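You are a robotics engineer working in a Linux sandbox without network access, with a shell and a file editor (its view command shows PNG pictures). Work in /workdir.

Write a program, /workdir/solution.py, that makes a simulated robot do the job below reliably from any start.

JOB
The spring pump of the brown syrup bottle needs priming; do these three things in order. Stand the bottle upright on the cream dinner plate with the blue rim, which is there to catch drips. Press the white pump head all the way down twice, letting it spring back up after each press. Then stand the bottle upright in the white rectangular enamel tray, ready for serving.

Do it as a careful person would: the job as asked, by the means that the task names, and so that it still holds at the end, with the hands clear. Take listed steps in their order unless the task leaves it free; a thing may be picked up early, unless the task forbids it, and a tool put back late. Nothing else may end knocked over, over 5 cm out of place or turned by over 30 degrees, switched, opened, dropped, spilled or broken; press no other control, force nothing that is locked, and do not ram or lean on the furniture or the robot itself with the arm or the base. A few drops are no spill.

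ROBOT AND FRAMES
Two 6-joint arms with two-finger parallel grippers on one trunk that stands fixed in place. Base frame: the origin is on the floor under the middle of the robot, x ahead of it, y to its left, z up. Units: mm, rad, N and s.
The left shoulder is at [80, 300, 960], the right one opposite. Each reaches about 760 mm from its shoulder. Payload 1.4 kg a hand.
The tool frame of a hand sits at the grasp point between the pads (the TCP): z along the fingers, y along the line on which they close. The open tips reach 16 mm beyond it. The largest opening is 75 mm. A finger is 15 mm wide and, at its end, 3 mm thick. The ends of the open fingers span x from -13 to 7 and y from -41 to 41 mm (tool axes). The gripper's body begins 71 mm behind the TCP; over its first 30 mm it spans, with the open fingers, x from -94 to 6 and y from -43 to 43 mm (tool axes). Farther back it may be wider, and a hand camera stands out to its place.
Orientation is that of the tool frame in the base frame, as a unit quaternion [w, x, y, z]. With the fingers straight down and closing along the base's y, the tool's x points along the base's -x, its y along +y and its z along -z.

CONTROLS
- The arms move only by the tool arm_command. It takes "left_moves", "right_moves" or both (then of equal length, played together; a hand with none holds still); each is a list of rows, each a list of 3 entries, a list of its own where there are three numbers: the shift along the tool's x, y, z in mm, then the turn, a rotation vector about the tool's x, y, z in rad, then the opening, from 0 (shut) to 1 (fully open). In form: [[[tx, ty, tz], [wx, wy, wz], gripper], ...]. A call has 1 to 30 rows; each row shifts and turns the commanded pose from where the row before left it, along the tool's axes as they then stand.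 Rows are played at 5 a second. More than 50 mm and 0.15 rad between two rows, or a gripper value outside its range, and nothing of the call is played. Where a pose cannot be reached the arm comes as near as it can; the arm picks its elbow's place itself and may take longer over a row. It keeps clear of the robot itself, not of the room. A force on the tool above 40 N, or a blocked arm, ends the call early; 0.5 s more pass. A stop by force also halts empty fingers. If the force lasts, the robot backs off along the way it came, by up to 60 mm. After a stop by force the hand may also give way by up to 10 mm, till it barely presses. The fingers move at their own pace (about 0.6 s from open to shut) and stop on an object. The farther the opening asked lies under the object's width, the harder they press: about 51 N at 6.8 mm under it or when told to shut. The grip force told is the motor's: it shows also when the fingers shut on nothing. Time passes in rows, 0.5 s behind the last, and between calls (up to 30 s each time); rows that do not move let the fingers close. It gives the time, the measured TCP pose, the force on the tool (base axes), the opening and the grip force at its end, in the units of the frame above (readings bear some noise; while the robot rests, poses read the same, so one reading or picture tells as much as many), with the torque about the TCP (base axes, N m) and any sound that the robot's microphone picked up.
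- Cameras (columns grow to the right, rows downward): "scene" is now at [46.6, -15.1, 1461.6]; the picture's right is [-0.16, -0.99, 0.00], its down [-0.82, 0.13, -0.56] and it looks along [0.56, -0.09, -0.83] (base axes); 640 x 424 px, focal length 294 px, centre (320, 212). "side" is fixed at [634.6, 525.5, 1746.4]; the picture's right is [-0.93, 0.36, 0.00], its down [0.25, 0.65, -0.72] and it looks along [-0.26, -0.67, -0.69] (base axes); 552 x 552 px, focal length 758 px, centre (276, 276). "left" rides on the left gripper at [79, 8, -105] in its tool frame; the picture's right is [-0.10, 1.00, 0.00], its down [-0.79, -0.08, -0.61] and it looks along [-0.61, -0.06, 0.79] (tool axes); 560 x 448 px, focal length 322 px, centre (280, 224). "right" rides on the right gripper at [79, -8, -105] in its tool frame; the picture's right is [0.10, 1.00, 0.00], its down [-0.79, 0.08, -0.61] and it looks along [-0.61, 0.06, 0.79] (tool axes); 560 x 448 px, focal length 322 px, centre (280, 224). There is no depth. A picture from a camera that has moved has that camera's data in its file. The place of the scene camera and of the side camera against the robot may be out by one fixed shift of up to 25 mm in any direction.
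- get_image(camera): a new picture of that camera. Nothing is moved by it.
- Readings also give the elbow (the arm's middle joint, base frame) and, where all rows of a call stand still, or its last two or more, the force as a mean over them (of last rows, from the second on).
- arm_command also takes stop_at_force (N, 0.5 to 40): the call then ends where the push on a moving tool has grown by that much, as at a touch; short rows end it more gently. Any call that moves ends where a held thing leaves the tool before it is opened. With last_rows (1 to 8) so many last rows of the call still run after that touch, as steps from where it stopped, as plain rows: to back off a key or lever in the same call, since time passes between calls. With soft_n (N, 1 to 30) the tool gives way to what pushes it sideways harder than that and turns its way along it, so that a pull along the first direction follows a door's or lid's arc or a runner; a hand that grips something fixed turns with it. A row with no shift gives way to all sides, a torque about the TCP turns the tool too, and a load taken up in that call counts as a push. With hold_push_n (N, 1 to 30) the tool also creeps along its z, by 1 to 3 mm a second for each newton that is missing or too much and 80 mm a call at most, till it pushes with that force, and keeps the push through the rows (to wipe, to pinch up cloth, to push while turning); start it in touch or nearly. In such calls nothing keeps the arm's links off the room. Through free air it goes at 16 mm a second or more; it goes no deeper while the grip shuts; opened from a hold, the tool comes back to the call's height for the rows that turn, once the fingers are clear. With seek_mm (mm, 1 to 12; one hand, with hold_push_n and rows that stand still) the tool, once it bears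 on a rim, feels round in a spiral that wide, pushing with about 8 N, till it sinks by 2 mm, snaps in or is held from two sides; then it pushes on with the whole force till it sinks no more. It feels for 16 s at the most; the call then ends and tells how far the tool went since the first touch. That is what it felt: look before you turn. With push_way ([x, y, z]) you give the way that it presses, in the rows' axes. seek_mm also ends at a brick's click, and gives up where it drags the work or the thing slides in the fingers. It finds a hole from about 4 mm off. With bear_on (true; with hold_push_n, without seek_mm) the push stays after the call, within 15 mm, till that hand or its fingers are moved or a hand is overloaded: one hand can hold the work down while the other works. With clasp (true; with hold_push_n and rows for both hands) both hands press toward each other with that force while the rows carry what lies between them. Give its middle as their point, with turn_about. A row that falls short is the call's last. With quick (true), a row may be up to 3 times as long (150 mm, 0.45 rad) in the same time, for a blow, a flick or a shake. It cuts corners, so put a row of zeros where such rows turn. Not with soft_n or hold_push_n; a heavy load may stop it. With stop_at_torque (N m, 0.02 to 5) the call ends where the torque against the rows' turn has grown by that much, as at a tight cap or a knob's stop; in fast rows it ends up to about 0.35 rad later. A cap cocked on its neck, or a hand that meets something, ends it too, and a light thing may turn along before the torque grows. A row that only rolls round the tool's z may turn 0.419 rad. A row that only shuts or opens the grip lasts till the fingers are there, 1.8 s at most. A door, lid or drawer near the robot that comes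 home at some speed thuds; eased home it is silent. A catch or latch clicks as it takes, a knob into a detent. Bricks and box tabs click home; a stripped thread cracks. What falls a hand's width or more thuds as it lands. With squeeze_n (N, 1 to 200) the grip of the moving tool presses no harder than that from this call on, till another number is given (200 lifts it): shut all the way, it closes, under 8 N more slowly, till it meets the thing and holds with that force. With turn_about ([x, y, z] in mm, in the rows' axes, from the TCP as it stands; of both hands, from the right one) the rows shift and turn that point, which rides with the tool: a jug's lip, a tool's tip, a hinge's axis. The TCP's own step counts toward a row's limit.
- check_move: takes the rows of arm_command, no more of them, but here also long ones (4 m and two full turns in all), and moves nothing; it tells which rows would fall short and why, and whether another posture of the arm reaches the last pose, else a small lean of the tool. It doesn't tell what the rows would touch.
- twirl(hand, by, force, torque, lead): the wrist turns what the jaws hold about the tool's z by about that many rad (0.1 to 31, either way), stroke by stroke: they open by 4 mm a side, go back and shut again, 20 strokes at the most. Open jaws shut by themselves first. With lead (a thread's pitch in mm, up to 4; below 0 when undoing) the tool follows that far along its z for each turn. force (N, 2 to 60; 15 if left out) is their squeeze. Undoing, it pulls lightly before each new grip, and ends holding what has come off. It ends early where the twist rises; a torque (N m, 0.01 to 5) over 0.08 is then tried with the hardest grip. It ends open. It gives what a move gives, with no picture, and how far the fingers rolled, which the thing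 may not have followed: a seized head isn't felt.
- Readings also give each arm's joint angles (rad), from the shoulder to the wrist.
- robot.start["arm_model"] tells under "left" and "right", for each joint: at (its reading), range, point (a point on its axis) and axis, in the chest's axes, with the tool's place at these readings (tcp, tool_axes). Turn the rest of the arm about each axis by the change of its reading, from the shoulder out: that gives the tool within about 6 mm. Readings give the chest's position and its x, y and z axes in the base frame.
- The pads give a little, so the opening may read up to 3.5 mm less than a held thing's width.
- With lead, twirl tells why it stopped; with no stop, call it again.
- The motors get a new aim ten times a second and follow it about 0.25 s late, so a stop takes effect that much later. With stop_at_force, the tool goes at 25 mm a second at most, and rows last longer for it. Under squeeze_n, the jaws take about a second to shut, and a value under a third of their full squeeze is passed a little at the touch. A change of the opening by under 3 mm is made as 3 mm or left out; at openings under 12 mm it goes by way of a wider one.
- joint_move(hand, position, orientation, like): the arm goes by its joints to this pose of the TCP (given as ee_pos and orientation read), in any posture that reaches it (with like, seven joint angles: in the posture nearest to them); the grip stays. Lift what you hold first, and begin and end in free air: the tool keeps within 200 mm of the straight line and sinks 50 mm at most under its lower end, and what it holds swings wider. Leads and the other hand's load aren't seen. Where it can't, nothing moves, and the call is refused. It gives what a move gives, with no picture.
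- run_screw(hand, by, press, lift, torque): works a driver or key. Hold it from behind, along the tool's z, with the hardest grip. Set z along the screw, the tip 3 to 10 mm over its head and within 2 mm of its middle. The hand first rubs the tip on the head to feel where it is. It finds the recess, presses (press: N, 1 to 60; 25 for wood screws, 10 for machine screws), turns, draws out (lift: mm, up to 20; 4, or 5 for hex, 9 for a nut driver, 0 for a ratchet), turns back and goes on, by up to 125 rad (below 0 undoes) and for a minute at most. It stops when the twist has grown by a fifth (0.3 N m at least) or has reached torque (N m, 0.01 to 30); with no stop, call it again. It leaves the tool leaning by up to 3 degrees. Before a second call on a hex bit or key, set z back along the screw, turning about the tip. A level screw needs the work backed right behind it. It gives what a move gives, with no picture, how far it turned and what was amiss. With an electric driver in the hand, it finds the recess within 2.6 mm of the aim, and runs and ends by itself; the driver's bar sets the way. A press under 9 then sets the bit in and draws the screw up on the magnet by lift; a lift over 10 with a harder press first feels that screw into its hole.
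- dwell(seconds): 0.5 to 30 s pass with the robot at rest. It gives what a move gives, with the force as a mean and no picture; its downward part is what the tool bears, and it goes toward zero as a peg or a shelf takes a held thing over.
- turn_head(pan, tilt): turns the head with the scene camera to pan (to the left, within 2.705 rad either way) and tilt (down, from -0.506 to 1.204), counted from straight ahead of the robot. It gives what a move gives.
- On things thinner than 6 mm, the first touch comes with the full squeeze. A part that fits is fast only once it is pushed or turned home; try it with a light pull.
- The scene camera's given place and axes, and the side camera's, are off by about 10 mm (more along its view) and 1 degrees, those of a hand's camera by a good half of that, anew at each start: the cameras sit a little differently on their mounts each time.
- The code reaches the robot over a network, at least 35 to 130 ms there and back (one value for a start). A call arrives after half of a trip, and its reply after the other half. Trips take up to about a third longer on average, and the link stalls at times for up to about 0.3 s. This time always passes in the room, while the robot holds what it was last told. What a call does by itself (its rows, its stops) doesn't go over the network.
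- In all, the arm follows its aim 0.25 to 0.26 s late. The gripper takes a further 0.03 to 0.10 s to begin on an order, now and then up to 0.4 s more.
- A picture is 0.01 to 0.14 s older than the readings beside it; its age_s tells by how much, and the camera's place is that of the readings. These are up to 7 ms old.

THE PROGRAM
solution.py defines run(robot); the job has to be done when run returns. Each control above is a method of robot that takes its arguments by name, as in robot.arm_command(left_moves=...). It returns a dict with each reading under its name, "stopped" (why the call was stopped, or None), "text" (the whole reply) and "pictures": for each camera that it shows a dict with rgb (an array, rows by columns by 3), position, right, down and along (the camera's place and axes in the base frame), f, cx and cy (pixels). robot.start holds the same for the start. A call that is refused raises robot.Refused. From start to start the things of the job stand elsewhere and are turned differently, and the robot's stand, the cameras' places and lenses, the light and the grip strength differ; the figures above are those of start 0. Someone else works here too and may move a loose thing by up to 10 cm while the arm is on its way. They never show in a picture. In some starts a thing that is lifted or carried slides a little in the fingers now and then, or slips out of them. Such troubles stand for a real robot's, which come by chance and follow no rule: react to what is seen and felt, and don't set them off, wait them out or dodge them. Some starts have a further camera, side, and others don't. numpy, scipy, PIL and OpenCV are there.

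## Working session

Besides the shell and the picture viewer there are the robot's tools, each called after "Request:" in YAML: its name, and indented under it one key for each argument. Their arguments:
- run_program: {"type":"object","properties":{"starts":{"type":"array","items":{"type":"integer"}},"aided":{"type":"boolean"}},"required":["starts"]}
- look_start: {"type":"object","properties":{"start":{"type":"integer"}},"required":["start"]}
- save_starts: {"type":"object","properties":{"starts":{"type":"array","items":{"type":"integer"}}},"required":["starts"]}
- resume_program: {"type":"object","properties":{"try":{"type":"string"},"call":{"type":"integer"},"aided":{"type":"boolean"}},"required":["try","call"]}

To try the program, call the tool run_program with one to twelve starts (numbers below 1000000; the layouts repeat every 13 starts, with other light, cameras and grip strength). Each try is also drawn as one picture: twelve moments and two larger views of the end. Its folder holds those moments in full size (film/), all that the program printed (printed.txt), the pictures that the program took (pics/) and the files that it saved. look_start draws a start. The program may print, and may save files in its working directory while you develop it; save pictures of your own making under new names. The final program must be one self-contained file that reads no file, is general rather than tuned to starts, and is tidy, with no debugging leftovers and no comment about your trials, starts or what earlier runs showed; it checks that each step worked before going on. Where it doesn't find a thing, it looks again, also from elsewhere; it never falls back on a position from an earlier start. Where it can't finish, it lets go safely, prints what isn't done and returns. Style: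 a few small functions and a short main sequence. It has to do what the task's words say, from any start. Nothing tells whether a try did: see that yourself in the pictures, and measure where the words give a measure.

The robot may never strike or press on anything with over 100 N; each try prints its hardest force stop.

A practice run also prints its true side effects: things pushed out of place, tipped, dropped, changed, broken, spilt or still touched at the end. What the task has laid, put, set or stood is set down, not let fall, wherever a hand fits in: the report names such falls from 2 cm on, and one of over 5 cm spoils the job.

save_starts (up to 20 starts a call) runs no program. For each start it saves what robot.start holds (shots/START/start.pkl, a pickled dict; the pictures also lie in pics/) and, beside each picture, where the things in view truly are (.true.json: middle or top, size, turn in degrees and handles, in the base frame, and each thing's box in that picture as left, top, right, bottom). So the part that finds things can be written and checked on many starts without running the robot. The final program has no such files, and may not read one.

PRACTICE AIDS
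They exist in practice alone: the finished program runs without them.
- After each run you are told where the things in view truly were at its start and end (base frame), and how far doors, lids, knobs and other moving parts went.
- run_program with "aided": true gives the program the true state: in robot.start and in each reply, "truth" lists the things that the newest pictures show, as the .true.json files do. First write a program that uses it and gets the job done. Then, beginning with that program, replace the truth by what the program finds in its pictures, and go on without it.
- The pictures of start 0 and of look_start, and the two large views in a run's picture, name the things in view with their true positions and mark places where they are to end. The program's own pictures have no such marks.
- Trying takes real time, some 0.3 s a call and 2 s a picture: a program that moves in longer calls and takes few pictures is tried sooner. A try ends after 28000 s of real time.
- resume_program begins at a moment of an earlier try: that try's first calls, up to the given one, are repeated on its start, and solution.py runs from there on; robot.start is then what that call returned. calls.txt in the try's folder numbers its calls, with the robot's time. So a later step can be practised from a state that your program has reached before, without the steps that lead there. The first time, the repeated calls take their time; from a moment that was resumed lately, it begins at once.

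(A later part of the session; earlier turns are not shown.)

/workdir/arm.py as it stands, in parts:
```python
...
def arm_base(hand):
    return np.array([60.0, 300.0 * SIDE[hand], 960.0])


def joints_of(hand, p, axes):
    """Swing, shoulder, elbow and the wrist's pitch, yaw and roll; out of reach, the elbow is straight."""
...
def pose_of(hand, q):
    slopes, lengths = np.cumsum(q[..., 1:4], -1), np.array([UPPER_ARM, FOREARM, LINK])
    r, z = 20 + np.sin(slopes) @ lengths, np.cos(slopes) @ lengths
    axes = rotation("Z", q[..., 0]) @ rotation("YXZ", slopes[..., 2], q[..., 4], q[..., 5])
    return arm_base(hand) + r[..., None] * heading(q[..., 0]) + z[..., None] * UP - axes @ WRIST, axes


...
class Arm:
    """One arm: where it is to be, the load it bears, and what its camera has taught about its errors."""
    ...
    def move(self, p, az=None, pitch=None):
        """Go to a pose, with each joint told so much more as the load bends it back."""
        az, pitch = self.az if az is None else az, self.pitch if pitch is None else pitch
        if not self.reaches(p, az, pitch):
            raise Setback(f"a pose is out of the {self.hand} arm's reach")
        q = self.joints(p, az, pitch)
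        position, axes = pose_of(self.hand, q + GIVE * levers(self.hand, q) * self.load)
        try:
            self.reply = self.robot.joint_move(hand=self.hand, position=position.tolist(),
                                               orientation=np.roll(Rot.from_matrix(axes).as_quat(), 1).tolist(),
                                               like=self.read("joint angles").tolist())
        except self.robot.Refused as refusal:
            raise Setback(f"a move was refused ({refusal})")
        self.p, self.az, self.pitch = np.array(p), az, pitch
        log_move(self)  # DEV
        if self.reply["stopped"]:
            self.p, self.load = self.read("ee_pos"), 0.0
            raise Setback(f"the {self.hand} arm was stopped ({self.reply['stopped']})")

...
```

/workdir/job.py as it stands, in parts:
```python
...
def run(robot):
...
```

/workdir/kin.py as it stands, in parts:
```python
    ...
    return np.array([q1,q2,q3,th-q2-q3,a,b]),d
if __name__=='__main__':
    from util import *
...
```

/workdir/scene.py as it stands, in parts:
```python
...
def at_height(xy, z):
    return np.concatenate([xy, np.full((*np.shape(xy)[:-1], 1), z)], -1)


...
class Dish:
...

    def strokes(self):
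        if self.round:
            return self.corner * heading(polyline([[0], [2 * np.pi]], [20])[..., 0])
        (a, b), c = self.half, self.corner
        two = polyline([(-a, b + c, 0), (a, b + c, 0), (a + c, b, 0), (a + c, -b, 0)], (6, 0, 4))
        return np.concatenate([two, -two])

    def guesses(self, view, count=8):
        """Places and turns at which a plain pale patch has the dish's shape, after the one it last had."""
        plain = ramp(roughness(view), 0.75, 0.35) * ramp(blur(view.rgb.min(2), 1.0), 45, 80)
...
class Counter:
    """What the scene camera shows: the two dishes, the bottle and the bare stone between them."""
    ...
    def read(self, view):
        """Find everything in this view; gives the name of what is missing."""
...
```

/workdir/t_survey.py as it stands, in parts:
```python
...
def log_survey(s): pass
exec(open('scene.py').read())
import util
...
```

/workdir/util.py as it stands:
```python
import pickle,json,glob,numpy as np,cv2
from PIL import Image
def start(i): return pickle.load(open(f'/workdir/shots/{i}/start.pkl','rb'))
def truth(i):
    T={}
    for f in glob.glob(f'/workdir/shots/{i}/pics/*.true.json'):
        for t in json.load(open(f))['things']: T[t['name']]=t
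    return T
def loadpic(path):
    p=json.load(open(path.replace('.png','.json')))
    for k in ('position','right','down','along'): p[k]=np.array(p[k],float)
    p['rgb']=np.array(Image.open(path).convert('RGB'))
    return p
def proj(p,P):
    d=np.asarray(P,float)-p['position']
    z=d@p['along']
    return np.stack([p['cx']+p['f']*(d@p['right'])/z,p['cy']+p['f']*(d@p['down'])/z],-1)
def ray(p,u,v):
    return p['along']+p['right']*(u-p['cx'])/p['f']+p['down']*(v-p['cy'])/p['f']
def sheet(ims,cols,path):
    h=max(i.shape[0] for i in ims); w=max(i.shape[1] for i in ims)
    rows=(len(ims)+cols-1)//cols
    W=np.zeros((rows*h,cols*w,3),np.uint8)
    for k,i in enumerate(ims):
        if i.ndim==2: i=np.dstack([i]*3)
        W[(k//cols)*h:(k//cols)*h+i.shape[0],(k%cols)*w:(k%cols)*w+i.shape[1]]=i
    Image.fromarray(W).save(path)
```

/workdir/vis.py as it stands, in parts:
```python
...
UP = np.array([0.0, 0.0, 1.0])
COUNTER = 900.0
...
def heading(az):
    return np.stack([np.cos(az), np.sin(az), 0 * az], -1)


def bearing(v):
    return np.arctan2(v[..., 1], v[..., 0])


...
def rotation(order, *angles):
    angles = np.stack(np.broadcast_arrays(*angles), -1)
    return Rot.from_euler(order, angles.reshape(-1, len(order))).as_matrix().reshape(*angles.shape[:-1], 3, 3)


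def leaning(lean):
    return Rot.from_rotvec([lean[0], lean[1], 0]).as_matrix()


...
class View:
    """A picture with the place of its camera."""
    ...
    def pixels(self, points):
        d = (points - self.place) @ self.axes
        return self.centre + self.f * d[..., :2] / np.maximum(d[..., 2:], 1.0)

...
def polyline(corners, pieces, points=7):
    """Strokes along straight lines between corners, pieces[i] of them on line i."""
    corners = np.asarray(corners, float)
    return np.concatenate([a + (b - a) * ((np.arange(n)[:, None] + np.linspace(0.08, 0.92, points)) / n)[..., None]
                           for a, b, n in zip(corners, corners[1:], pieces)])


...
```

```bash
cd /workdir && cat > t_err.py <<'E'
import time,sys,pickle,glob,json,re
exec(open('vis.py').read())
def log(*a): pass
exec(open('scene.py').read()); exec(open('arm.py').read())
import util
np.set_printoptions(precision=1,suppress=True,linewidth=200)
def load(p):
    out=[]
    with open(p,'rb') as f:
        while True:
            try: out.append(pickle.load(f))
            except EOFError: return out
def dataset(run):
    S=load(run+'/shots.pkl'); K={k['n']:k for k in load(run+'/kept.pkl')}
    files=sorted(f for f in glob.glob(run+'/pics/*.png') if not f.split('/')[-1].startswith('000'))
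    assert len(files)==len(S),(len(files),len(S))
    st=util.start(int(run.split('start')[-1])) if int(run.split('start')[-1])<20 else None
    rows=[]
    for f,s in zip(files,S):
        if s['n'] not in K: continue
        k=K[s['n']]; hand=k['hand']; j=json.load(open(f.replace('.png','.json')))
        class R: start=st
        arm=Arm(R,hand)
        Ac=np.array([j['right'],j['down'],j['along']]).T
        Ar=Rot.from_matrix(Ac@arm.told_mount[1].T).as_matrix(); pr=np.array(j['position'])-Ar@arm.told_mount[0]
        # sag-corrected tool axes: view axes = A @ mount[1]; approximate mount rotation by told one
        A=Rot.from_matrix(k['axes']@arm.told_mount[1].T).as_matrix()
        collar_t=A.T@(k['fit'][0]-k['tcp']); axis_t=A.T@leaning(k['fit'][1])[:,2]
        axis_w=-np.array(k['pump']['axis']); axis_w/=np.linalg.norm(axis_w)
        collar_w=np.array(k['true']['centre'])+70*axis_w
        rows.append(dict(run=run,file=f,n=k['n'],hand=hand,q=joints_of(hand,pr,Ar),load=k['load'],ct=collar_t,at=axis_t,cw=collar_w,aw=axis_w,sup=k['fit'][3],pr=pr,Ar=Ar))
    return rows
if __name__=='__main__':
    rows=[r for run in sorted(glob.glob('runs/016_*')) for r in dataset(run)]
    pickle.dump(rows,open('err_rows.pkl','wb'))
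    for r in rows:
        if abs(r['load'])>0.1 and r['load']<0 and r['n']%5: continue
        if r['sup']<0.55: continue
        S=rotation('Z',-r['q'][0])
        e=S@(r['cw']-r['pr']-r['Ar']@r['ct']); w=np.degrees(S@np.cross(r['Ar']@r['at'],r['aw']))
        if r['run'][-1] in '15': print(r['run'][-1],r['n'],r['hand'][0],'q',np.degrees(r['q']).round(),'load %.0f'%r['load'],'dist %.0f'%np.linalg.norm(r['ct']),'pos',e,'rot',w[:2])
E
python3 t_err.py
```

```text
1 10 l q [-2. 11. 81. 50. 63. 48.] load 0 dist 204 pos [ 5.7  0.2 -1.1] rot [2.  3.4]
1 16 l q [-20.  15.  93.   1.  54.  17.] load 0 dist 73 pos [-1.2  3.  -2.1] rot [1.6 5.7]
1 19 l q [-24.  22.  85.  -3.  50.  15.] load 0 dist 29 pos [-6.   5.6 -2.9] rot [1.9 5.9]
1 21 l q [-27.  26.  79.  -2.  47.  14.] load 0 dist 3 pos [-6.   4.2 -3.5] rot [0.9 5.6]
1 74 r q [ 62. -22. 114.  33.  52.  28.] load 0 dist 156 pos [ 23.5 -18.5   1.4] rot [1.  3.8]
1 79 r q [ 45. -16. 125.  -6.  39.  10.] load 0 dist 91 pos [ 5.1 -1.2 -3. ] rot [0.2 4.1]
1 82 r q [ 39.  -3. 114.  -9.  33.   9.] load 0 dist 35 pos [-0.1  1.7 -4.6] rot [0.5 4.9]
1 84 r q [ 36.   3. 106.  -8.  30.   8.] load 0 dist 2 pos [-2.2  1.5 -4.1] rot [0.4 5.4]
1 132 r q [33. -2. 85. 73. 50. 64.] load 0 dist 201 pos [ 3.1 -3.7 -2.7] rot [4.3 4.5]
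1 144 r q [10. 24. 45. 63. 41. 32.] load 0 dist 59 pos [-2.8 -2.7 -3.3] rot [0.4 2.5]
1 146 r q [10. 24. 44. 65. 41. 32.] load 0 dist 64 pos [-2.8 -3.2 -3.8] rot [0.1 1.9]
1 150 r q [11. 21. 53. 55. 42. 32.] load -3 dist 55 pos [-2.6 -3.9 -0.3] rot [-2.1  1. ]
1 160 r q [11. 20. 59. 53. 42. 32.] load -13 dist 43 pos [-2.4 -2.   5.3] rot [-2.3 -0.3]
1 177 r q [10. 25. 44. 64. 41. 32.] load 0 dist 59 pos [-2.2 -0.2 -3. ] rot [0.5 2.2]
1 179 r q [10. 25. 44. 64. 41. 32.] load 0 dist 59 pos [-2.3 -0.2 -3.3] rot [-0.   2.2]
1 181 r q [10. 25. 43. 65. 41. 32.] load 0 dist 60 pos [-2.3 -0.4 -3.8] rot [0. 2.]
1 190 r q [10. 20. 56. 54. 41. 32.] load -7 dist 52 pos [-3.8 -1.5  1.6] rot [-2.   0.7]
1 200 r q [10. 19. 61. 51. 41. 32.] load -16 dist 41 pos [ 1.2 -2.4  8.7] rot [-2.6 -0.6]
1 208 r q [10. 24. 42. 66. 42. 32.] load 0 dist 78 pos [-4.  -1.3 -2.1] rot [-1.3  1.9]
1 221 r q [  0. -42. 133.  16.   2.  -4.] load 0 dist 198 pos [-0.9  1.3 -9.9] rot [-1.   7.2]
1 227 r q [ -2.  -8. 124. -19.  -2.  -0.] load 0 dist 64 pos [ 5.7  0.9 -2.4] rot [-1.2  3.3]
1 230 r q [ -2.  -1. 111.  -9.  -2.   0.] load 0 dist 27 pos [ 1.9 -1.1 -3.3] rot [-2.   3.5]
1 232 r q [ -1.   4. 105.  -9.  -2.   0.] load 0 dist 4 pos [-0.7 -1.5 -3.7] rot [-1.3  4. ]
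1 234 r q [ -1.   5. 104.  -9.  -2.   0.] load 0 dist 1 pos [-0.1 -1.3 -3.9] rot [-1.3  3.7]
1 255 r q [22.  6. 91.  2.  1.  1.] load 6 dist 2 pos [-4.2 -0.1 -9.4] rot [-0.5  6. ]
1 282 l q [-39.  -9. 114.  -2.   1.  -1.] load 0 dist 199 pos [-4.8  4.6 -4.8] rot [-2.7  9.7]
1 288 l q [-40.  22.  99. -26.  -0.   3.] load 0 dist 81 pos [-4.2  1.2 -3.1] rot [-3.4  4.2]
1 291 l q [-40.  29.  75.  -5.  -0.   3.] load 0 dist 23 pos [-5.5 -2.9 -3.8] rot [-2.5  2.6]
1 293 l q [-39.  34.  67.  -1.  -0.   4.] load 0 dist 1 pos [-4.6 -3.7 -2.3] rot [-3.   3.5]
1 322 l q [-39. -12. 120.  -2.  -5.   2.] load 0 dist 196 pos [-6.3  2.8 -2.8] rot [-3.2  4. ]
1 328 l q [-38.  15.  97. -12.  -4.   3.] load 0 dist 68 pos [-2.9 -1.8 -1.8] rot [-3.5  3.6]
1 331 l q [-37.  23.  84.  -7.  -3.   3.] load 0 dist 24 pos [-4.1 -3.8 -2. ] rot [-3.3  3.4]
1 333 l q [-37.  28.  76.  -4.  -3.   3.] load 0 dist 1 pos [-4.  -4.4 -1.6] rot [-3.2  2.9]
1 362 l q [  2. -10. 107.   3.   1.   5.] load 6 dist 3 pos [-7.8  0.6 -5.5] rot [-4.2  4.6]
5 10 r q [32.  3. 96. 10. -2. -1.] load 0 dist 204 pos [-8.1 -1.2  2.5] rot [-1.3  2.1]
5 16 r q [ 32.  33.  84. -29.  -2.   1.] load 0 dist 70 pos [-7.9  5.1  0.8] rot [-0.5  3.6]
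5 19 r q [ 32.  41.  69. -25.  -3.   0.] load 0 dist 21 pos [-5.3  7.   1.8] rot [-1.   3.3]
5 21 r q [ 32.  46.  61. -22.  -3.   0.] load 0 dist 5 pos [-1.7  8.7  6. ] rot [-0.7  2.5]
5 23 r q [ 32.  46.  61. -22.  -3.   0.] load 0 dist 9 pos [-7.1  7.8 -2.8] rot [0.3 4.6]
5 25 r q [ 32.  46.  60. -20.  -3.   0.] load 0 dist 3 pos [-7.   8.2 -1.3] rot [0.3 5.3]
5 81 r q [ 34. -21.  99.  68.  35.  45.] load 0 dist 187 pos [-0.  -2.3 11.1] rot [-1.3  1.1]
5 88 r q [15.  1. 68. 70. 23. 27.] load 0 dist 91 pos [-3.1 -0.1  7.2] rot [-1.1 -0.1]
5 91 r q [ 9. 12. 56. 70. 20. 23.] load 0 dist 61 pos [ 0.5 -1.3  2.8] rot [-2.8 -1.2]
5 93 r q [ 9. 12. 54. 71. 20. 23.] load 0 dist 67 pos [ 0.5 -1.1  2.9] rot [-3.1 -1.6]
5 105 r q [ 9.  9. 66. 61. 20. 22.] load -14 dist 45 pos [ 3.4 -0.9  9.6] rot [-2.3 -2.9]
5 120 r q [ 9. 13. 54. 71. 20. 22.] load 0 dist 67 pos [-0.1 -2.2  3.2] rot [-2.2 -1.1]
5 122 r q [ 9. 13. 54. 71. 20. 22.] load 0 dist 63 pos [ 1.  -3.4  2.6] rot [-2.6 -1.6]
5 130 r q [ 9.  9. 65. 61. 20. 22.] load -9 dist 51 pos [ 2.1 -1.9  7.7] rot [-2.  -2.5]
5 140 r q [ 9.  8. 70. 58. 20. 22.] load -20 dist 41 pos [ 3.8 -3.  16.9] rot [-2.4 -4.5]
5 149 r q [ 9. 12. 55. 70. 20. 23.] load 0 dist 66 pos [ 0.2 -2.6  3.2] rot [-2.3 -1.8]
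5 162 r q [-14. -55. 130.  35. -22.  -7.] load 0 dist 193 pos [-0.5 -7.9  1.9] rot [-2.6  3.8]
5 168 r q [ -1. -24. 134.  -9. -11.  -0.] load 0 dist 69 pos [-0.5 -2.6  5.7] rot [-1.4  2.6]
5 171 r q [  0. -14. 123.  -8. -10.  -1.] load 0 dist 23 pos [-1.7 -1.1  5.3] rot [-1.1  1.8]
5 173 r q [  1.  -9. 119.  -9. -10.  -1.] load 0 dist 7 pos [-3.4 -0.6  4.7] rot [-0.1  2.6]
5 175 r q [  0.  -8. 117.  -8. -10.  -1.] load 0 dist 5 pos [-4.   0.1  4.5] rot [-0.2  2.4]
5 177 r q [  0.  -8. 117.  -8. -10.  -1.] load 0 dist 3 pos [-4.5  0.7  4.3] rot [-0.3  2.8]
5 201 r q [40.  2. 96.  2.  9.  4.] load 6 dist 1 pos [-6.1  6.  -2.3] rot [-0.1  4.1]
5 230 l q [-60. -38. 124.  29. -32. -13.] load 0 dist 194 pos [  4.4   6.3 -23.6] rot [1.4 6.2]
5 236 l q [-45. -13. 123. -10. -20.  -7.] load 0 dist 70 pos [  5.6   5.2 -19.4] rot [1.7 7. ]
5 239 l q [-43.  -4. 113. -11. -17.  -7.] load 0 dist 25 pos [  3.6   5.4 -17.6] rot [1.7 6.7]
5 241 l q [-42.   1. 109. -12. -16.  -6.] load 0 dist 5 pos [  2.5   4.7 -17.5] rot [2.7 5.7]
5 243 l q [-42.   1. 108. -11. -16.  -6.] load 0 dist 2 pos [  2.    4.7 -17.5] rot [2.2 6.8]
```

```bash
cd /workdir && cat > t_err2.py <<'E'
import pickle,sys
exec(open('vis.py').read())
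def log(*a): pass
exec(open('scene.py').read()); exec(open('arm.py').read())
from scipy.optimize import least_squares
np.set_printoptions(precision=2,suppress=True,linewidth=200)
rows=[r for r in pickle.load(open('err_rows.pkl','rb')) if r['sup']>=0.55 and (r['load']>=0 or r['n']%3==0) and not (r['run'][-1]=='2' and r['n']>300)]
keys=sorted({(r['run'],r['hand']) for r in rows}); print(len(rows),len(keys))
g=np.array([keys.index((r['run'],r['hand'])) for r in rows])
Q=np.array([r['q'] for r in rows]); LD=np.array([r['load'] for r in rows])
CT,AT,CW,AW=[np.array([r[k] for r in rows]) for k in ('ct','at','cw','aw')]
base=np.array([arm_base(r['hand'])-arm_base('left') for r in rows])
def point(q,t):
    p,A=pose_of('left',q); return p+A@t
def lev(q,t): return (point(q[:,None]+1e-4*np.eye(6),t)[...,2]-point(q,t)[:,None,2])/1e-4
LT=lev(Q,np.zeros(3)); LC=lev(Q,np.array([-20.,0,-100]))
dist=np.linalg.norm(CT,axis=1); sp=2+dist/60
n=len(keys)
def res(x,mode):
    o=x[:6*n].reshape(n,6); m=x[6*n:9*n].reshape(n,3); c,d,b=x[9*n:].reshape(3,6)
    if mode=='A':
        p,A=pose_of('left',Q); S=rotation('Z',Q[:,0])
        A=S@Rot.from_rotvec(o[g,:3]*[1,1,0]*np.pi/180).as_matrix()@S.swapaxes(1,2)@A; p=p+3*o[g,3:]
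    else:
        dq=o[g].copy()
        if 'c' in mode: dq-=c*LC/100
        if 'd' in mode: dq-=d*LT/100*LD[:,None]/6
        if 'b' in mode: dq-=b*np.tanh((LC*8+LT*LD[:,None])/200)
        p,A=pose_of('left',Q+np.radians(dq))
    M=Rot.from_rotvec(np.radians(m[g])).as_matrix(); cam=np.array([79.,0,-105])
    ct=np.einsum('nij,nj->ni',M,CT-cam)+cam; at=np.einsum('nij,nj->ni',M,AT)
    e=CW-(p+base+np.einsum('nij,nj->ni',A,ct)); w=np.degrees(np.cross(np.einsum('nij,nj->ni',A,at),AW))[:,:2]
    return e,w,np.concatenate([o.ravel()/3,m.ravel()/0.7,x[9*n:]/5])
for mode in ('A','','c','cd','cdb','db'):
    f=lambda x:(lambda e,w,pr:np.concatenate([(e/sp[:,None]).ravel(),w.ravel()/1.0,pr]))(*res(x,mode))
    s=least_squares(f,np.zeros(9*n+18),loss='soft_l1',max_nfev=25)
    e,w,_=res(s.x,mode)
    print('mode',mode,'cost %.0f'%s.cost,'pos rms near',np.sqrt((e[dist<100]**2).mean(0)),'rot rms',np.sqrt((w**2).mean(0)))
    if mode in('cd','cdb'):
        print(s.x[9*n:].reshape(3,6)); 
        if mode=='cdb':
            for k,o,m in zip(keys,s.x[:6*n].reshape(n,6),s.x[6*n:9*n].reshape(n,3)): print(k,o,m)
E
time python3 t_err2.py
```

```text
185 9
mode A cost 617 pos rms near [2.54 2.47 5.6 ] rot rms [1.19 2.23]
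mode  cost 624 pos rms near [2.9  2.45 5.08] rot rms [1.32 2.36]
mode c cost 510 pos rms near [2.54 2.37 4.74] rot rms [1.17 1.89]
mode cd cost 378 pos rms near [2.5  2.56 2.76] rot rms [1.07 1.49]
[[ 0.    0.21 -1.2   4.45  2.13 -0.58]
 [-0.    0.09 -0.12  0.77  0.96  0.92]
 [ 0.    0.    0.    0.    0.    0.  ]]
mode cdb cost 376 pos rms near [2.52 2.52 2.76] rot rms [1.07 1.48]
[[ 0.    0.21 -1.17  4.37  0.73 -0.66]
 [-0.    0.08 -0.09  0.67  0.26  0.85]
 [-0.    0.08 -0.22  0.24  0.56  0.04]]
('runs/016_start0', 'left') [ 1.68  3.11 -1.18  5.91 -1.18  1.91] [ 0.02  0.63 -0.05]
('runs/016_start0', 'right') [ 0.03 -0.93  3.43 -2.43 -0.45 -3.11] [-0.37 -0.09 -0.12]
('runs/016_start1', 'left') [-0.38 -1.84  3.1  -0.96 -1.51 -3.47] [0.14 0.63 0.11]
('runs/016_start1', 'right') [-0.16 -0.3   2.39 -1.67  0.   -1.11] [-0.37  0.24 -0.37]
('runs/016_start2', 'right') [ 0.52 -1.14  2.41 -0.71  0.37 -4.86] [-0.07  0.93  0.31]
('runs/016_start3', 'right') [ 1.62  0.22  2.33 -1.97  3.64 -2.22] [ 0.03  0.35 -0.04]
('runs/016_start4', 'right') [ 0.2  -2.26  4.94 -3.72  0.39  2.24] [0.03 0.07 0.2 ]
('runs/016_start5', 'left') [0.58 1.23 1.15 0.8  0.46 2.34] [-0.03  0.36  0.13]
('runs/016_start5', 'right') [ 1.35 -2.14  4.68 -4.48  3.37 -0.  ] [ 0.01  0.93 -0.25]
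mode db cost 435 pos rms near [2.93 2.51 2.37] rot rms [1.17 1.78]
real	0m8.060s
user	0m14.794s
sys	0m0.172s
```

```bash
cd /workdir && cat > t_ov.py <<'E'
import time,sys,pickle,glob
exec(open('vis.py').read())
def log(*a): pass
def log_curve(s): pass
def log_survey(s): pass
exec(open('scene.py').read())
import util
ims=[]
for run,k in (('runs/016_start3',-1),('runs/016_start5',-1),('runs/016_start2',-1),('runs/016_start4',1)):
    fs=sorted(glob.glob(run+'/pics/*scene.png')); pic=util.loadpic(fs[k]); v=View(pic); c=Counter(None); c.read(v)
    Z=4
    for d in (c.plate,c.tray):
        im=cv2.resize(pic['rgb'],None,fx=Z,fy=Z,interpolation=cv2.INTER_CUBIC)
        for s in v.pixels(at_height(d.middle[:2],d.rim)+d.strokes()@rotation('Z',d.yaw).T):
            for p in s[::3]: cv2.circle(im,tuple(((p+.5)*Z).astype(int)),1,(255,0,0),-1)
        u,w=(v.pixels(d.middle)*Z).astype(int)
        ims.append(im[max(w-230,0):w+200,max(u-300,0):u+300])
util.sheet(ims,2,'pics/t.png')
E
python3 t_ov.py
```

```text
Traceback (most recent call last):
  File "/workdir/t_ov.py", line 14, in <module>
    for s in v.pixels(at_height(d.middle[:2],d.rim)+d.strokes()@rotation('Z',d.yaw).T):
                                ~~~~~~~~^^^^
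TypeError: 'NoneType' object is not subscriptable
```

View /workdir/pics/t.png

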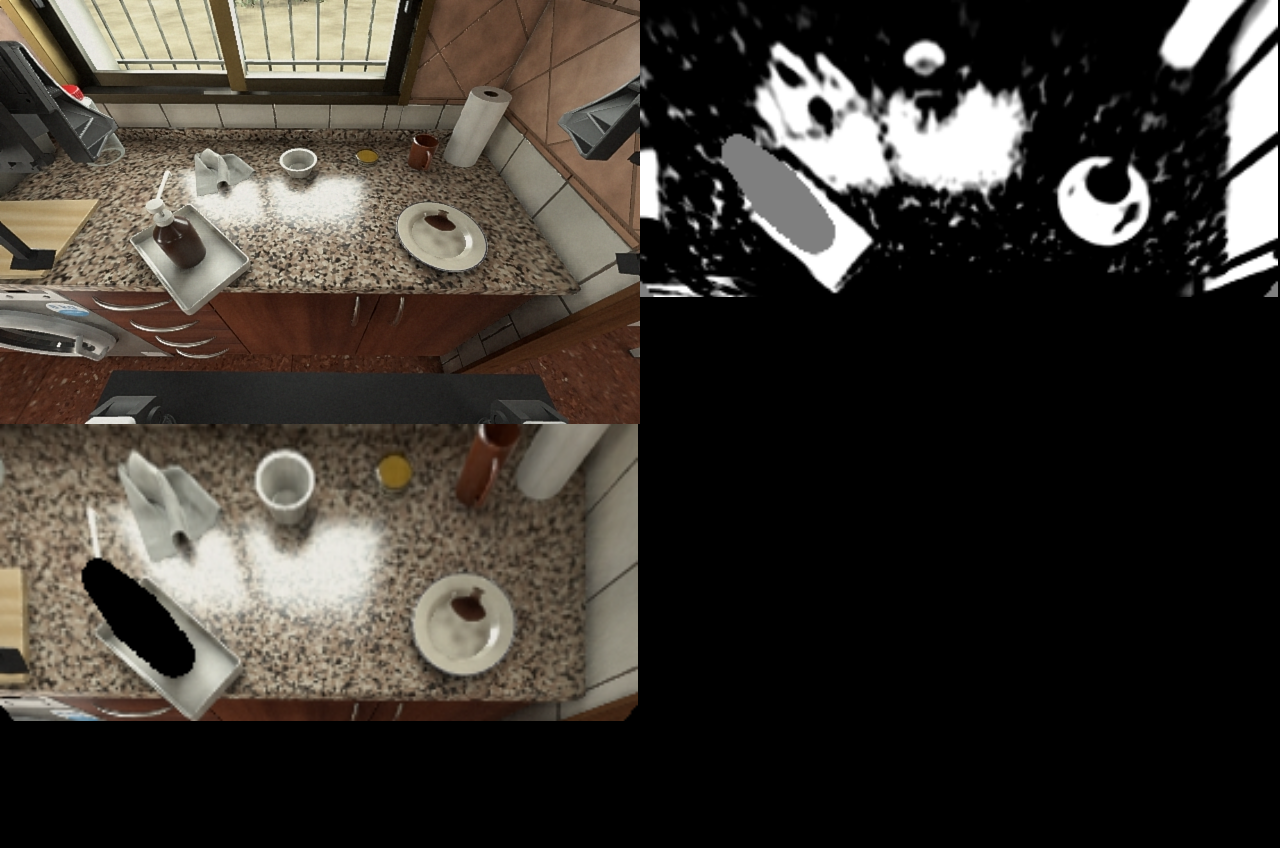

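```bash
cd /workdir && cat >> util.py <<'E'
def load(p):
    out=[]
    with open(p,'rb') as f:
        while True:
            try: out.append(pickle.load(f))
            except EOFError: return out
def shots(run):
    "(file, shot record, following log text) for each picture of a dev run"
    S=load(run+'/shots.pkl')
    files=sorted((f for f in glob.glob(run+'/pics/*.png') if not f.split('/')[-1].startswith('000')),key=lambda f:int(f.split('/')[-1].split('_')[0]))
    return list(zip(files,S))
def surveys(run):
    ns={int(l.split()[1]) for l in open(run+'/log.txt') if l.startswith('SURVEY')}
    return [(f,s) for f,s in shots(run) if s['n'] in ns]
E
sed -i "s|fs=sorted(glob.glob(run+'/pics/\*scene.png')); pic=util.loadpic(fs\[k\])|pic=util.loadpic(util.surveys(run)[k][0])|" t_ov.py && python3 t_ov.py
```

```text
Traceback (most recent call last):
  File "/workdir/t_ov.py", line 14, in <module>
    for s in v.pixels(at_height(d.middle[:2],d.rim)+d.strokes()@rotation('Z',d.yaw).T):
                                ~~~~~~~~^^^^
TypeError: 'NoneType' object is not subscriptable
```

View /workdir/pics/t.png

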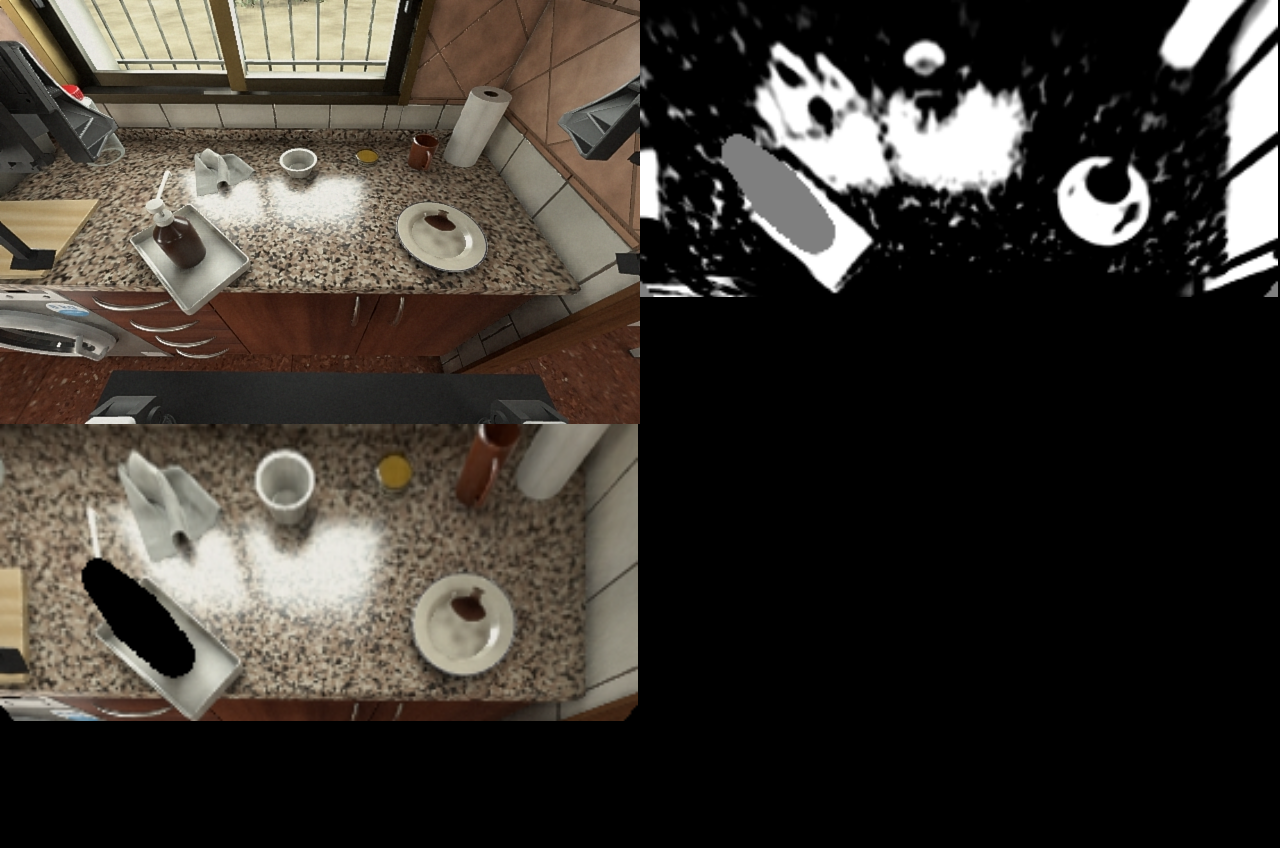

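```bash
cd /workdir && cat > t_ov.py <<'E'
import time,sys,pickle,glob
exec(open('vis.py').read())
def log(*a): pass
def log_curve(s): pass
def log_survey(s): pass
exec(open('scene.py').read())
import util
ims=[]
for run,k in (('runs/016_start3',-1),('runs/016_start5',-1),('runs/016_start2',-1),('runs/016_start4',1)):
    c=Counter(None); c.read(View(util.loadpic(util.surveys(run)[0][0])))
    pic=util.loadpic(util.surveys(run)[k][0]); v=View(pic); print(c.read(v))
    Z=4
    for d in (c.plate,c.tray):
        im=cv2.resize(pic['rgb'],None,fx=Z,fy=Z,interpolation=cv2.INTER_CUBIC)
        for s in v.pixels(at_height(d.middle[:2],d.rim)+d.strokes()@rotation('Z',d.yaw).T):
            for p in s[::3]: cv2.circle(im,tuple(((p+.5)*Z).astype(int)),1,(255,0,0),-1)
        u,w=(v.pixels(d.middle)*Z).astype(int)
        ims.append(im[max(w-230,0):w+200,max(u-300,0):u+300])
util.sheet(ims,2,'pics/t2.png')
E
python3 t_ov.py && echo ok
```

```text
None
None
None
None
ok
```

View /workdir/pics/t2.png

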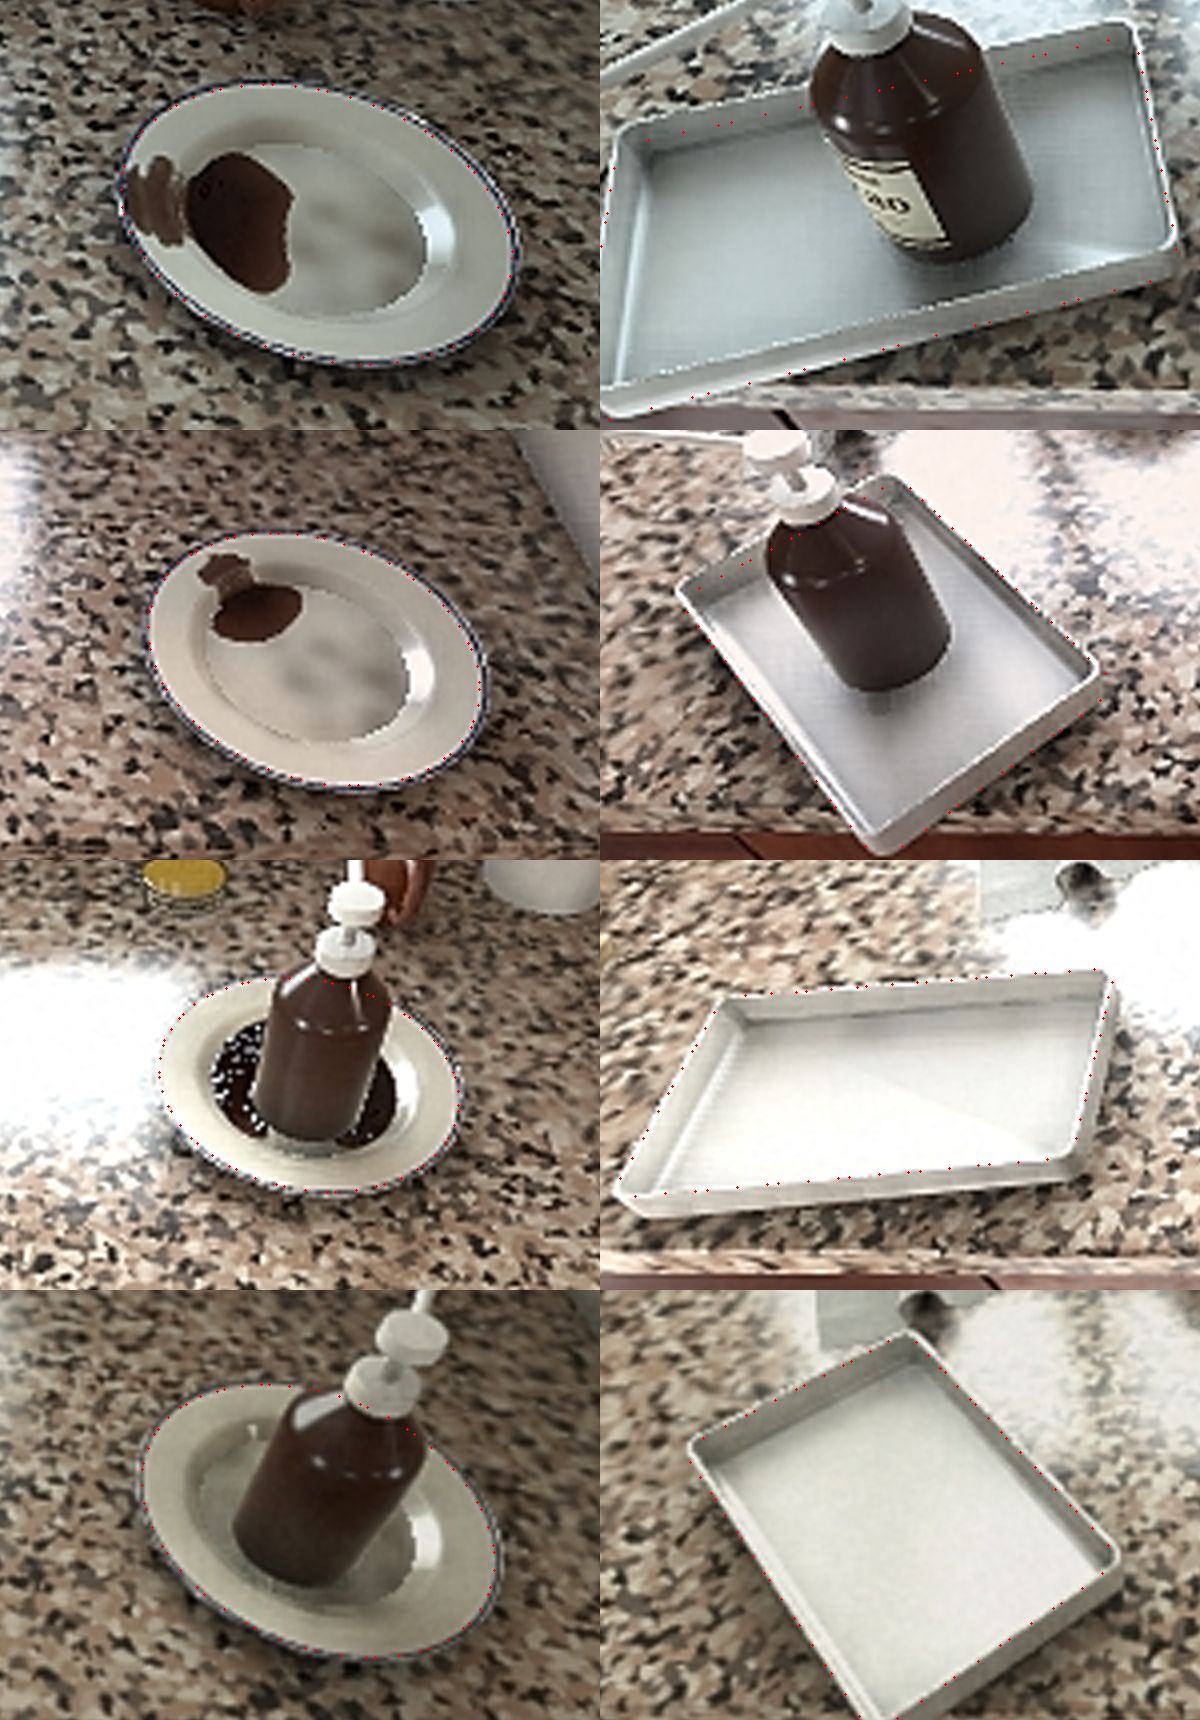

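```bash
cd /workdir && python3 - <<'E'
s=open('scene.py').read()
s=s.replace('''    def strokes(self):
        if self.round:
            return self.corner * heading(polyline([[0], [2 * np.pi]], [20])[..., 0])
        (a, b), c = self.half, self.corner
        two = polyline([(-a, b + c, 0), (a, b + c, 0), (a + c, b, 0), (a + c, -b, 0)], (6, 0, 4))
        return np.concatenate([two, -two])
''','''    def strokes(self):
        """The rim, and the foot of the walls where they are upright."""
        if self.round:
            return self.corner * heading(polyline([[0], [2 * np.pi]], [20])[..., 0])
        (a, b), c = self.half, self.corner
        two = polyline([(-a, b + c, 0), (a, b + c, 0), (a + c, b, 0), (a + c, -b, 0)], (6, 0, 4))
        rim = np.concatenate([two, -two])
        return np.concatenate([rim, rim * FOOT_SIZE - (self.rim - COUNTER - FOOT_Z) * UP])
''')
open('scene.py','w').write(s)
E
cat > t_survey2.py <<'E'
import time,sys,pickle,glob
exec(open('vis.py').read())
L=[]
def log(*a): L.append(a)
def log_curve(s): pass
def log_survey(s): pass
exec(open('scene.py').read())
import util
np.set_printoptions(precision=1,suppress=True,linewidth=200)
FOOT_SIZE,FOOT_Z=float(sys.argv[1]),float(sys.argv[2])
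for run in sorted(glob.glob(sys.argv[3])):
    c=Counter(None)
    for f,s in util.surveys(run)[:5]:
        L.clear(); v=View(util.loadpic(f)); m=c.read(v); T=s['true']
        b=np.array(T['cocoa syrup bottle']['centre'][:2]); out=''
        for d,n in ((c.plate,'dirty plate'),(c.tray,'enamel tray')):
            t=np.array(T[n]['centre'][:2]); R=rotation('Z',-bearing(t-v.place[:2]))[:2,:2]
            if np.linalg.norm(b-t)<60: out+=f' {d.name} bias {R@((c.foot-d.middle)[:2]-(b-t))}'
        print(run[-8:],s['n'],m,c.tray.middle[:2],[l[-1] for l in L if l[0]=='  dish'],out)
E
python3 t_survey2.py 0.98 3 'runs/016*'
```

```text
6_start0 6 None [472.5  90.8] ['k 0.970 yaw 0 sup 0.84 q 1.28', 'k 0.944 yaw -6 sup 0.73 q 1.08'] 
6_start0 71 None [469.2  90.5] ['k 0.972 yaw 0 sup 0.85 q 1.26', 'k 0.944 yaw 173 sup 0.72 q 1.10'] 
6_start0 127 None [469.3  90.6] ['k 0.965 yaw -0 sup 0.80 q 1.13', 'k 0.944 yaw 173 sup 0.72 q 1.10']  plate bias [12.3  2.1]
6_start0 216 None [468.1  91.7] ['k 0.964 yaw -0 sup 0.80 q 1.05', 'k 0.939 yaw 175 sup 0.72 q 1.10']  plate bias [11.8 -1. ]
6_start0 284 None [468.2  93.1] ['k 0.964 yaw 0 sup 0.83 q 1.17', 'k 0.941 yaw 174 sup 0.69 q 1.01']  tray bias [ 6.6 -1. ]
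6_start1 4 None [503.1 334.2] ['k 0.997 yaw -0 sup 0.88 q 1.37', 'k 0.991 yaw 128 sup 0.67 q 1.06'] 
6_start1 68 None [503.1 334.2] ['k 0.996 yaw -0 sup 0.88 q 1.37', 'k 0.991 yaw 128 sup 0.67 q 1.07'] 
6_start1 128 None [503.1 334.1] ['k 0.993 yaw -0 sup 0.81 q 1.18', 'k 0.991 yaw 128 sup 0.67 q 1.05']  plate bias [10.5 -0.4]
6_start1 217 None [503.1 334.2] ['k 0.986 yaw -0 sup 0.81 q 1.13', 'k 0.991 yaw 128 sup 0.67 q 1.05']  plate bias [11.9 -0.9]
6_start1 278 None [503.1 334.1] ['k 1.001 yaw -0 sup 0.84 q 1.24', 'k 0.990 yaw 128 sup 0.67 q 1.06'] 
6_start2 4 None [486.6 444.5] ['k 1.006 yaw -0 sup 0.75 q 1.14', 'k 1.019 yaw 96 sup 0.64 q 1.10'] 
6_start2 66 None [486.8 444.5] ['k 1.000 yaw -0 sup 0.71 q 0.98', 'k 1.020 yaw 96 sup 0.65 q 1.11']  plate bias [ 9.3 -0.4]
6_start2 132 None [486.8 444.5] ['k 1.000 yaw 0 sup 0.71 q 0.98', 'k 1.019 yaw 96 sup 0.65 q 1.11']  plate bias [7.8 1.2]
6_start2 186 None [486.8 444.4] ['k 1.000 yaw 0 sup 0.71 q 0.97', 'k 1.018 yaw 96 sup 0.65 q 1.11']  plate bias [ 8.1 -0.1]
6_start2 236 None [486.7 444.6] ['k 1.000 yaw 0 sup 0.71 q 0.97', 'k 1.020 yaw 96 sup 0.64 q 1.10']  plate bias [ 8.3 -0.1]
6_start3 4 None [452.9 297.1] ['k 0.993 yaw -0 sup 0.88 q 1.41', 'k 1.022 yaw 107 sup 0.71 q 1.14'] 
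6_start3 81 None [453.2 297.4] ['k 0.991 yaw -0 sup 0.88 q 1.35', 'k 1.022 yaw 107 sup 0.72 q 1.16']  plate bias [8.1 1.1]
6_start3 134 None [453.2 297.4] ['k 0.992 yaw -0 sup 0.81 q 1.12', 'k 1.022 yaw 107 sup 0.72 q 1.16']  plate bias [ 7.7 -1.6]
6_start3 212 None [453.3 297.4] ['k 1.000 yaw 0 sup 0.79 q 1.05', 'k 1.022 yaw 107 sup 0.72 q 1.16']  plate bias [10.2 -2.1]
6_start3 294 None [453.8 297.4] ['k 0.993 yaw 0 sup 0.86 q 1.21', 'k 1.023 yaw 107 sup 0.72 q 1.19']  tray bias [-1.1  1.6]
6_start4 4 None [456.6 277.4] ['k 1.000 yaw 0 sup 0.85 q 1.36', 'k 1.000 yaw 42 sup 0.81 q 1.29'] 
6_start4 71 None [456.6 277.4] ['k 1.001 yaw 0 sup 0.84 q 1.23', 'k 1.000 yaw 42 sup 0.81 q 1.29']  plate bias [9.1 0.2]
6_start4 142 None [456.6 277.4] ['k 1.000 yaw 0 sup 0.84 q 1.23', 'k 0.999 yaw 42 sup 0.81 q 1.28']  plate bias [9.8 0.8]
6_start4 211 None [456.7 276.6] ['k 1.002 yaw -0 sup 0.85 q 1.23', 'k 1.001 yaw 42 sup 0.81 q 1.19']  tray bias [ 2.4 -3.3]
6_start5 4 None [478.9 324.3] ['k 1.000 yaw -0 sup 0.88 q 1.40', 'k 0.988 yaw 45 sup 0.82 q 1.28'] 
6_start5 77 None [478.9 324.5] ['k 1.000 yaw 0 sup 0.88 q 1.32', 'k 0.987 yaw 45 sup 0.82 q 1.28']  plate bias [6.  1.8]
6_start5 158 None [478.9 324.6] ['k 1.000 yaw 0 sup 0.88 q 1.19', 'k 0.986 yaw 46 sup 0.82 q 1.28']  plate bias [7.6 1.7]
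6_start5 224 None [478.9 324.2] ['k 1.000 yaw 0 sup 0.89 q 1.28', 'k 0.989 yaw 45 sup 0.82 q 1.28'] 
6_start5 291 None [478.8 323.8] ['k 1.000 yaw -0 sup 0.88 q 1.28', 'k 0.997 yaw 46 sup 0.81 q 1.20']  tray bias [ 4.1 -1.7]
```

```bash
cd /workdir && awk '/SURVEY 617/{c++} c==1' runs/016_start2/log.txt | cut -c1-200 | grep -v "dish\|true rel" | head -40
```

```text
SURVEY 617 foot [ 575.  -174.1  905. ] spout -10 plate [ 590.3 -175.7  905. ] tray [473.8 436.4 907. ] rel plate [-15.3   1.6] rel tray [ 101.2 -610.5]
  press plan cost 1.0 right [25. 50.]
    618 r t 486.6 p [ 469.7 -321.6 1144.8] az 50 pi 25 err [ 1.5 -1.  -3.5] load 0.0 w 75.0   | true [588.0, -175.0, 982.0] tilt 0 yaw 80.0 pump -0.0
    619 r t 487.6 p [ 469.7 -321.6 1099.8] az 50 pi 25 err [ 1.9 -0.6 -2.6] load 0.0 w 75.0   | true [588.0, -175.0, 982.0] tilt 0 yaw 80.0 pump -0.0
    620 r t 488.5 p [ 469.7 -321.6 1054.8] az 50 pi 25 err [ 1.9 -1.9 -3. ] load 0.0 w 75.0   | true [588.0, -175.0, 982.0] tilt 0 yaw 80.0 pump -0.0
  sight 621 [229.9   3.1 -23.2] jump [41.7 -0.5  1. ] lean [ 0.7 -4.5] sunk 0.0 sup 0.67 (first 0.62) | true [588.0, -175.0, 982.0] tilt 0 yaw 80.0 pump -0.0
  held [-5.  -7.5  0. ] score 1.59
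  offset [ 42.   28.7 -23.4]
    623 r t 491.9 p [ 469.7 -321.6 1054.8] az 50 pi 25 err [ 1.1 -1.1 -2.6] load 0.0 w 0.0   | true [588.0, -175.0, 982.0] tilt 0 yaw 80.0 pump -0.0
    624 r t 492.8 p [ 490.4 -295.9 1062.5] az 50 pi 25 err [ 1.4 -3.  -1.5] load 0.0 w 0.0   | true [588.0, -175.0, 982.0] tilt 0 yaw 80.0 pump -0.0
    625 r t 493.6 p [ 511.2 -270.2 1070.2] az 50 pi 25 err [-3.5  0.1 -0. ] load 0.0 w 0.0   | true [588.0, -175.0, 982.0] tilt 0 yaw 80.0 pump -0.0
    626 r t 494.5 p [ 531.9 -244.6 1078. ] az 50 pi 25 err [-3.9  0.3  0.1] load 0.0 w 0.0   | true [588.0, -175.0, 982.0] tilt 0 yaw 80.0 pump -0.0
    627 r t 495.3 p [ 552.6 -218.9 1085.7] az 50 pi 25 err [-3.6 -0.7  0.1] load 0.0 w 0.0   | true [588.0, -175.0, 982.0] tilt 0 yaw 80.0 pump -0.0
    628 r t 496.2 p [ 573.4 -193.2 1093.5] az 50 pi 25 err [-1.6 -4.7  2.6] load 0.0 w 0.0   | true [589.0, -173.0, 983.0] tilt 2 yaw 80.0 pump -0.0
  sight 629 [ 27.8   4.3 -42. ] jump [-41.4   2.2  23.5] lean [-1.   0.8] sunk -0.0 sup 0.56 (first 0.37) | true [589.0, -173.0, 983.0] tilt 2 yaw 80.0 pump -0.0
    630 r t 497.6 p [ 573.4 -193.2 1096.1] az 50 pi 25 err [-0.4 -4.7  3.3] load 0.0 w 0.0   | true [589.0, -173.0, 983.0] tilt 1 yaw 80.0 pump -0.0
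    631 r t 499.2 p [ 573.4 -193.2 1096.1] az 50 pi 25 err [-2.  -1.6  1.9] load 0.0 w 56.1   | true [588.0, -176.0, 982.0] tilt 0 yaw 80.0 pump -0.0
    632 r t 500.6 p [ 573.4 -193.2 1096.1] az 50 pi 25 err [-0.8 -1.5  2.2] load 0.0 w 75.0   | true [588.0, -176.0, 982.0] tilt 0 yaw 80.0 pump -0.0
    633 r t 501.5 p [ 547.6 -223.9 1100.1] az 50 pi 25 err [ 4.6 -0.2 -3.3] load 0.0 w 75.0   | true [588.0, -176.0, 982.0] tilt 0 yaw 80.0 pump -0.0
    634 r t 502.3 p [ 521.9 -254.5 1104.1] az 50 pi 25 err [ 4.  -0.7 -1.3] load 0.0 w 75.0   | true [588.0, -176.0, 982.0] tilt 0 yaw 80.0 pump -0.0
    635 r t 503.2 p [ 496.2 -285.2 1108.1] az 50 pi 25 err [ 2.6 -0.7 -1.8] load 0.0 w 75.0   | true [588.0, -176.0, 982.0] tilt 0 yaw 80.0 pump -0.0
    636 r t 504.1 p [ 496.2 -285.2 1153.1] az 50 pi 25 err [-1.2  0.7  0.3] load 0.0 w 75.0   | true [588.0, -176.0, 982.0] tilt 0 yaw 80.0 pump -0.0
    637 r t 505.1 p [ 496.2 -285.2 1198.1] az 50 pi 25 err [-1.7  1.1  0.9] load 0.0 w 75.0   | true [588.0, -176.0, 982.0] tilt 0 yaw 80.0 pump -0.0
    638 r t 506.3 p [ 330. -300. 1310.] az 0 pi 10 err [-0.7 -0.1  2. ] load 0.0 w 75.0   | true [588.0, -176.0, 982.0] tilt 0 yaw 80.0 pump -0.0
SETBACK the bottle has been moved
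  bottle [ 585. -180.  900.] score 2.97 sup 0.75 lean [0.4 0.1]
SURVEY 639 foot [ 577.7 -175.8  905. ] spout -10 plate [ 590.3 -175.7  905. ] tray [485.7 442.  907. ] rel plate [-12.6  -0.1] rel tray [  92.  -617.8]
  press plan cost 1.2 right [25. 50.]
    640 r t 509.1 p [ 497.6 -292.7 1128.6] az 50 pi 25 err [ 1.5 -0.1 -6.8] load 0.0 w 75.0   | true [588.0, -176.0, 982.0] tilt 0 yaw 80.0 pump -0.0
    641 r t 510.0 p [ 497.6 -292.7 1083.6] az 50 pi 25 err [ 2.3 -1.1 -3.3] load 0.0 w 75.0   | true [588.0, -176.0, 982.0] tilt 0 yaw 80.0 pump -0.0
    642 r t 510.9 p [ 497.6 -292.7 1038.6] az 50 pi 25 err [ 1.4 -1.3  3.4] load 0.0 w 75.0   | true [588.0, -176.0, 982.0] tilt 0 yaw 80.0 pump -0.0
  sight 643 [163.6   6.5  -9.9] jump [-25.3   3.5   5.8] lean [-0.6 -1.5] sunk -0.0 sup 0.63 (first 0.53) | true [588.0, -176.0, 982.0] tilt 0 yaw 80.0 pump -0.0
  held [-7.5 -7.5  0. ] score 1.64
  offset [ 21.4  11.3 -19.9]
    645 r t 514.3 p [ 497.6 -292.7 1038.6] az 50 pi 25 err [ 1.1 -0.1  1.4] load 0.0 w 0.0   | true [588.0, -176.0, 982.0] tilt 0 yaw 80.0 pump -0.0
    646 r t 515.1 p [ 517.1 -266.1 1056. ] az 50 pi 25 err [-3.9  0.2 -0.3] load 0.0 w 0.0   | true [588.0, -176.0, 982.0] tilt 0 yaw 80.0 pump -0.0
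    647 r t 516.0 p [ 536.5 -239.6 1073.3] az 50 pi 25 err [-2.  -1.   2.2] load 0.0 w 0.0   | true [588.0, -176.0, 982.0] tilt 0 yaw 80.0 pump -0.0
    648 r t 516.9 p [ 556.  -213.  1090.6] az 50 pi 25 err [-2.  -0.9  2.7] load 0.0 w 0.0   | true [588.0, -176.0, 982.0] tilt 0 yaw 80.0 pump -0.0
  sight 649 [ 58.7  -0.  -44.7] jump [-8.4  0.1 16.9] lean [-0.8  0.4] sunk 0.0 sup 0.59 (first 0.37) | true [588.0, -176.0, 982.0] tilt 0 yaw 80.0 pump -0.0
    650 r t 518.5 p [ 571.7 -194.4 1099.2] az 50 pi 25 err [-2.4 -2.7  1.9] load 0.0 w 0.0   | true [590.0, -174.0, 983.0] tilt 1 yaw 80.0 pump -0.0
```

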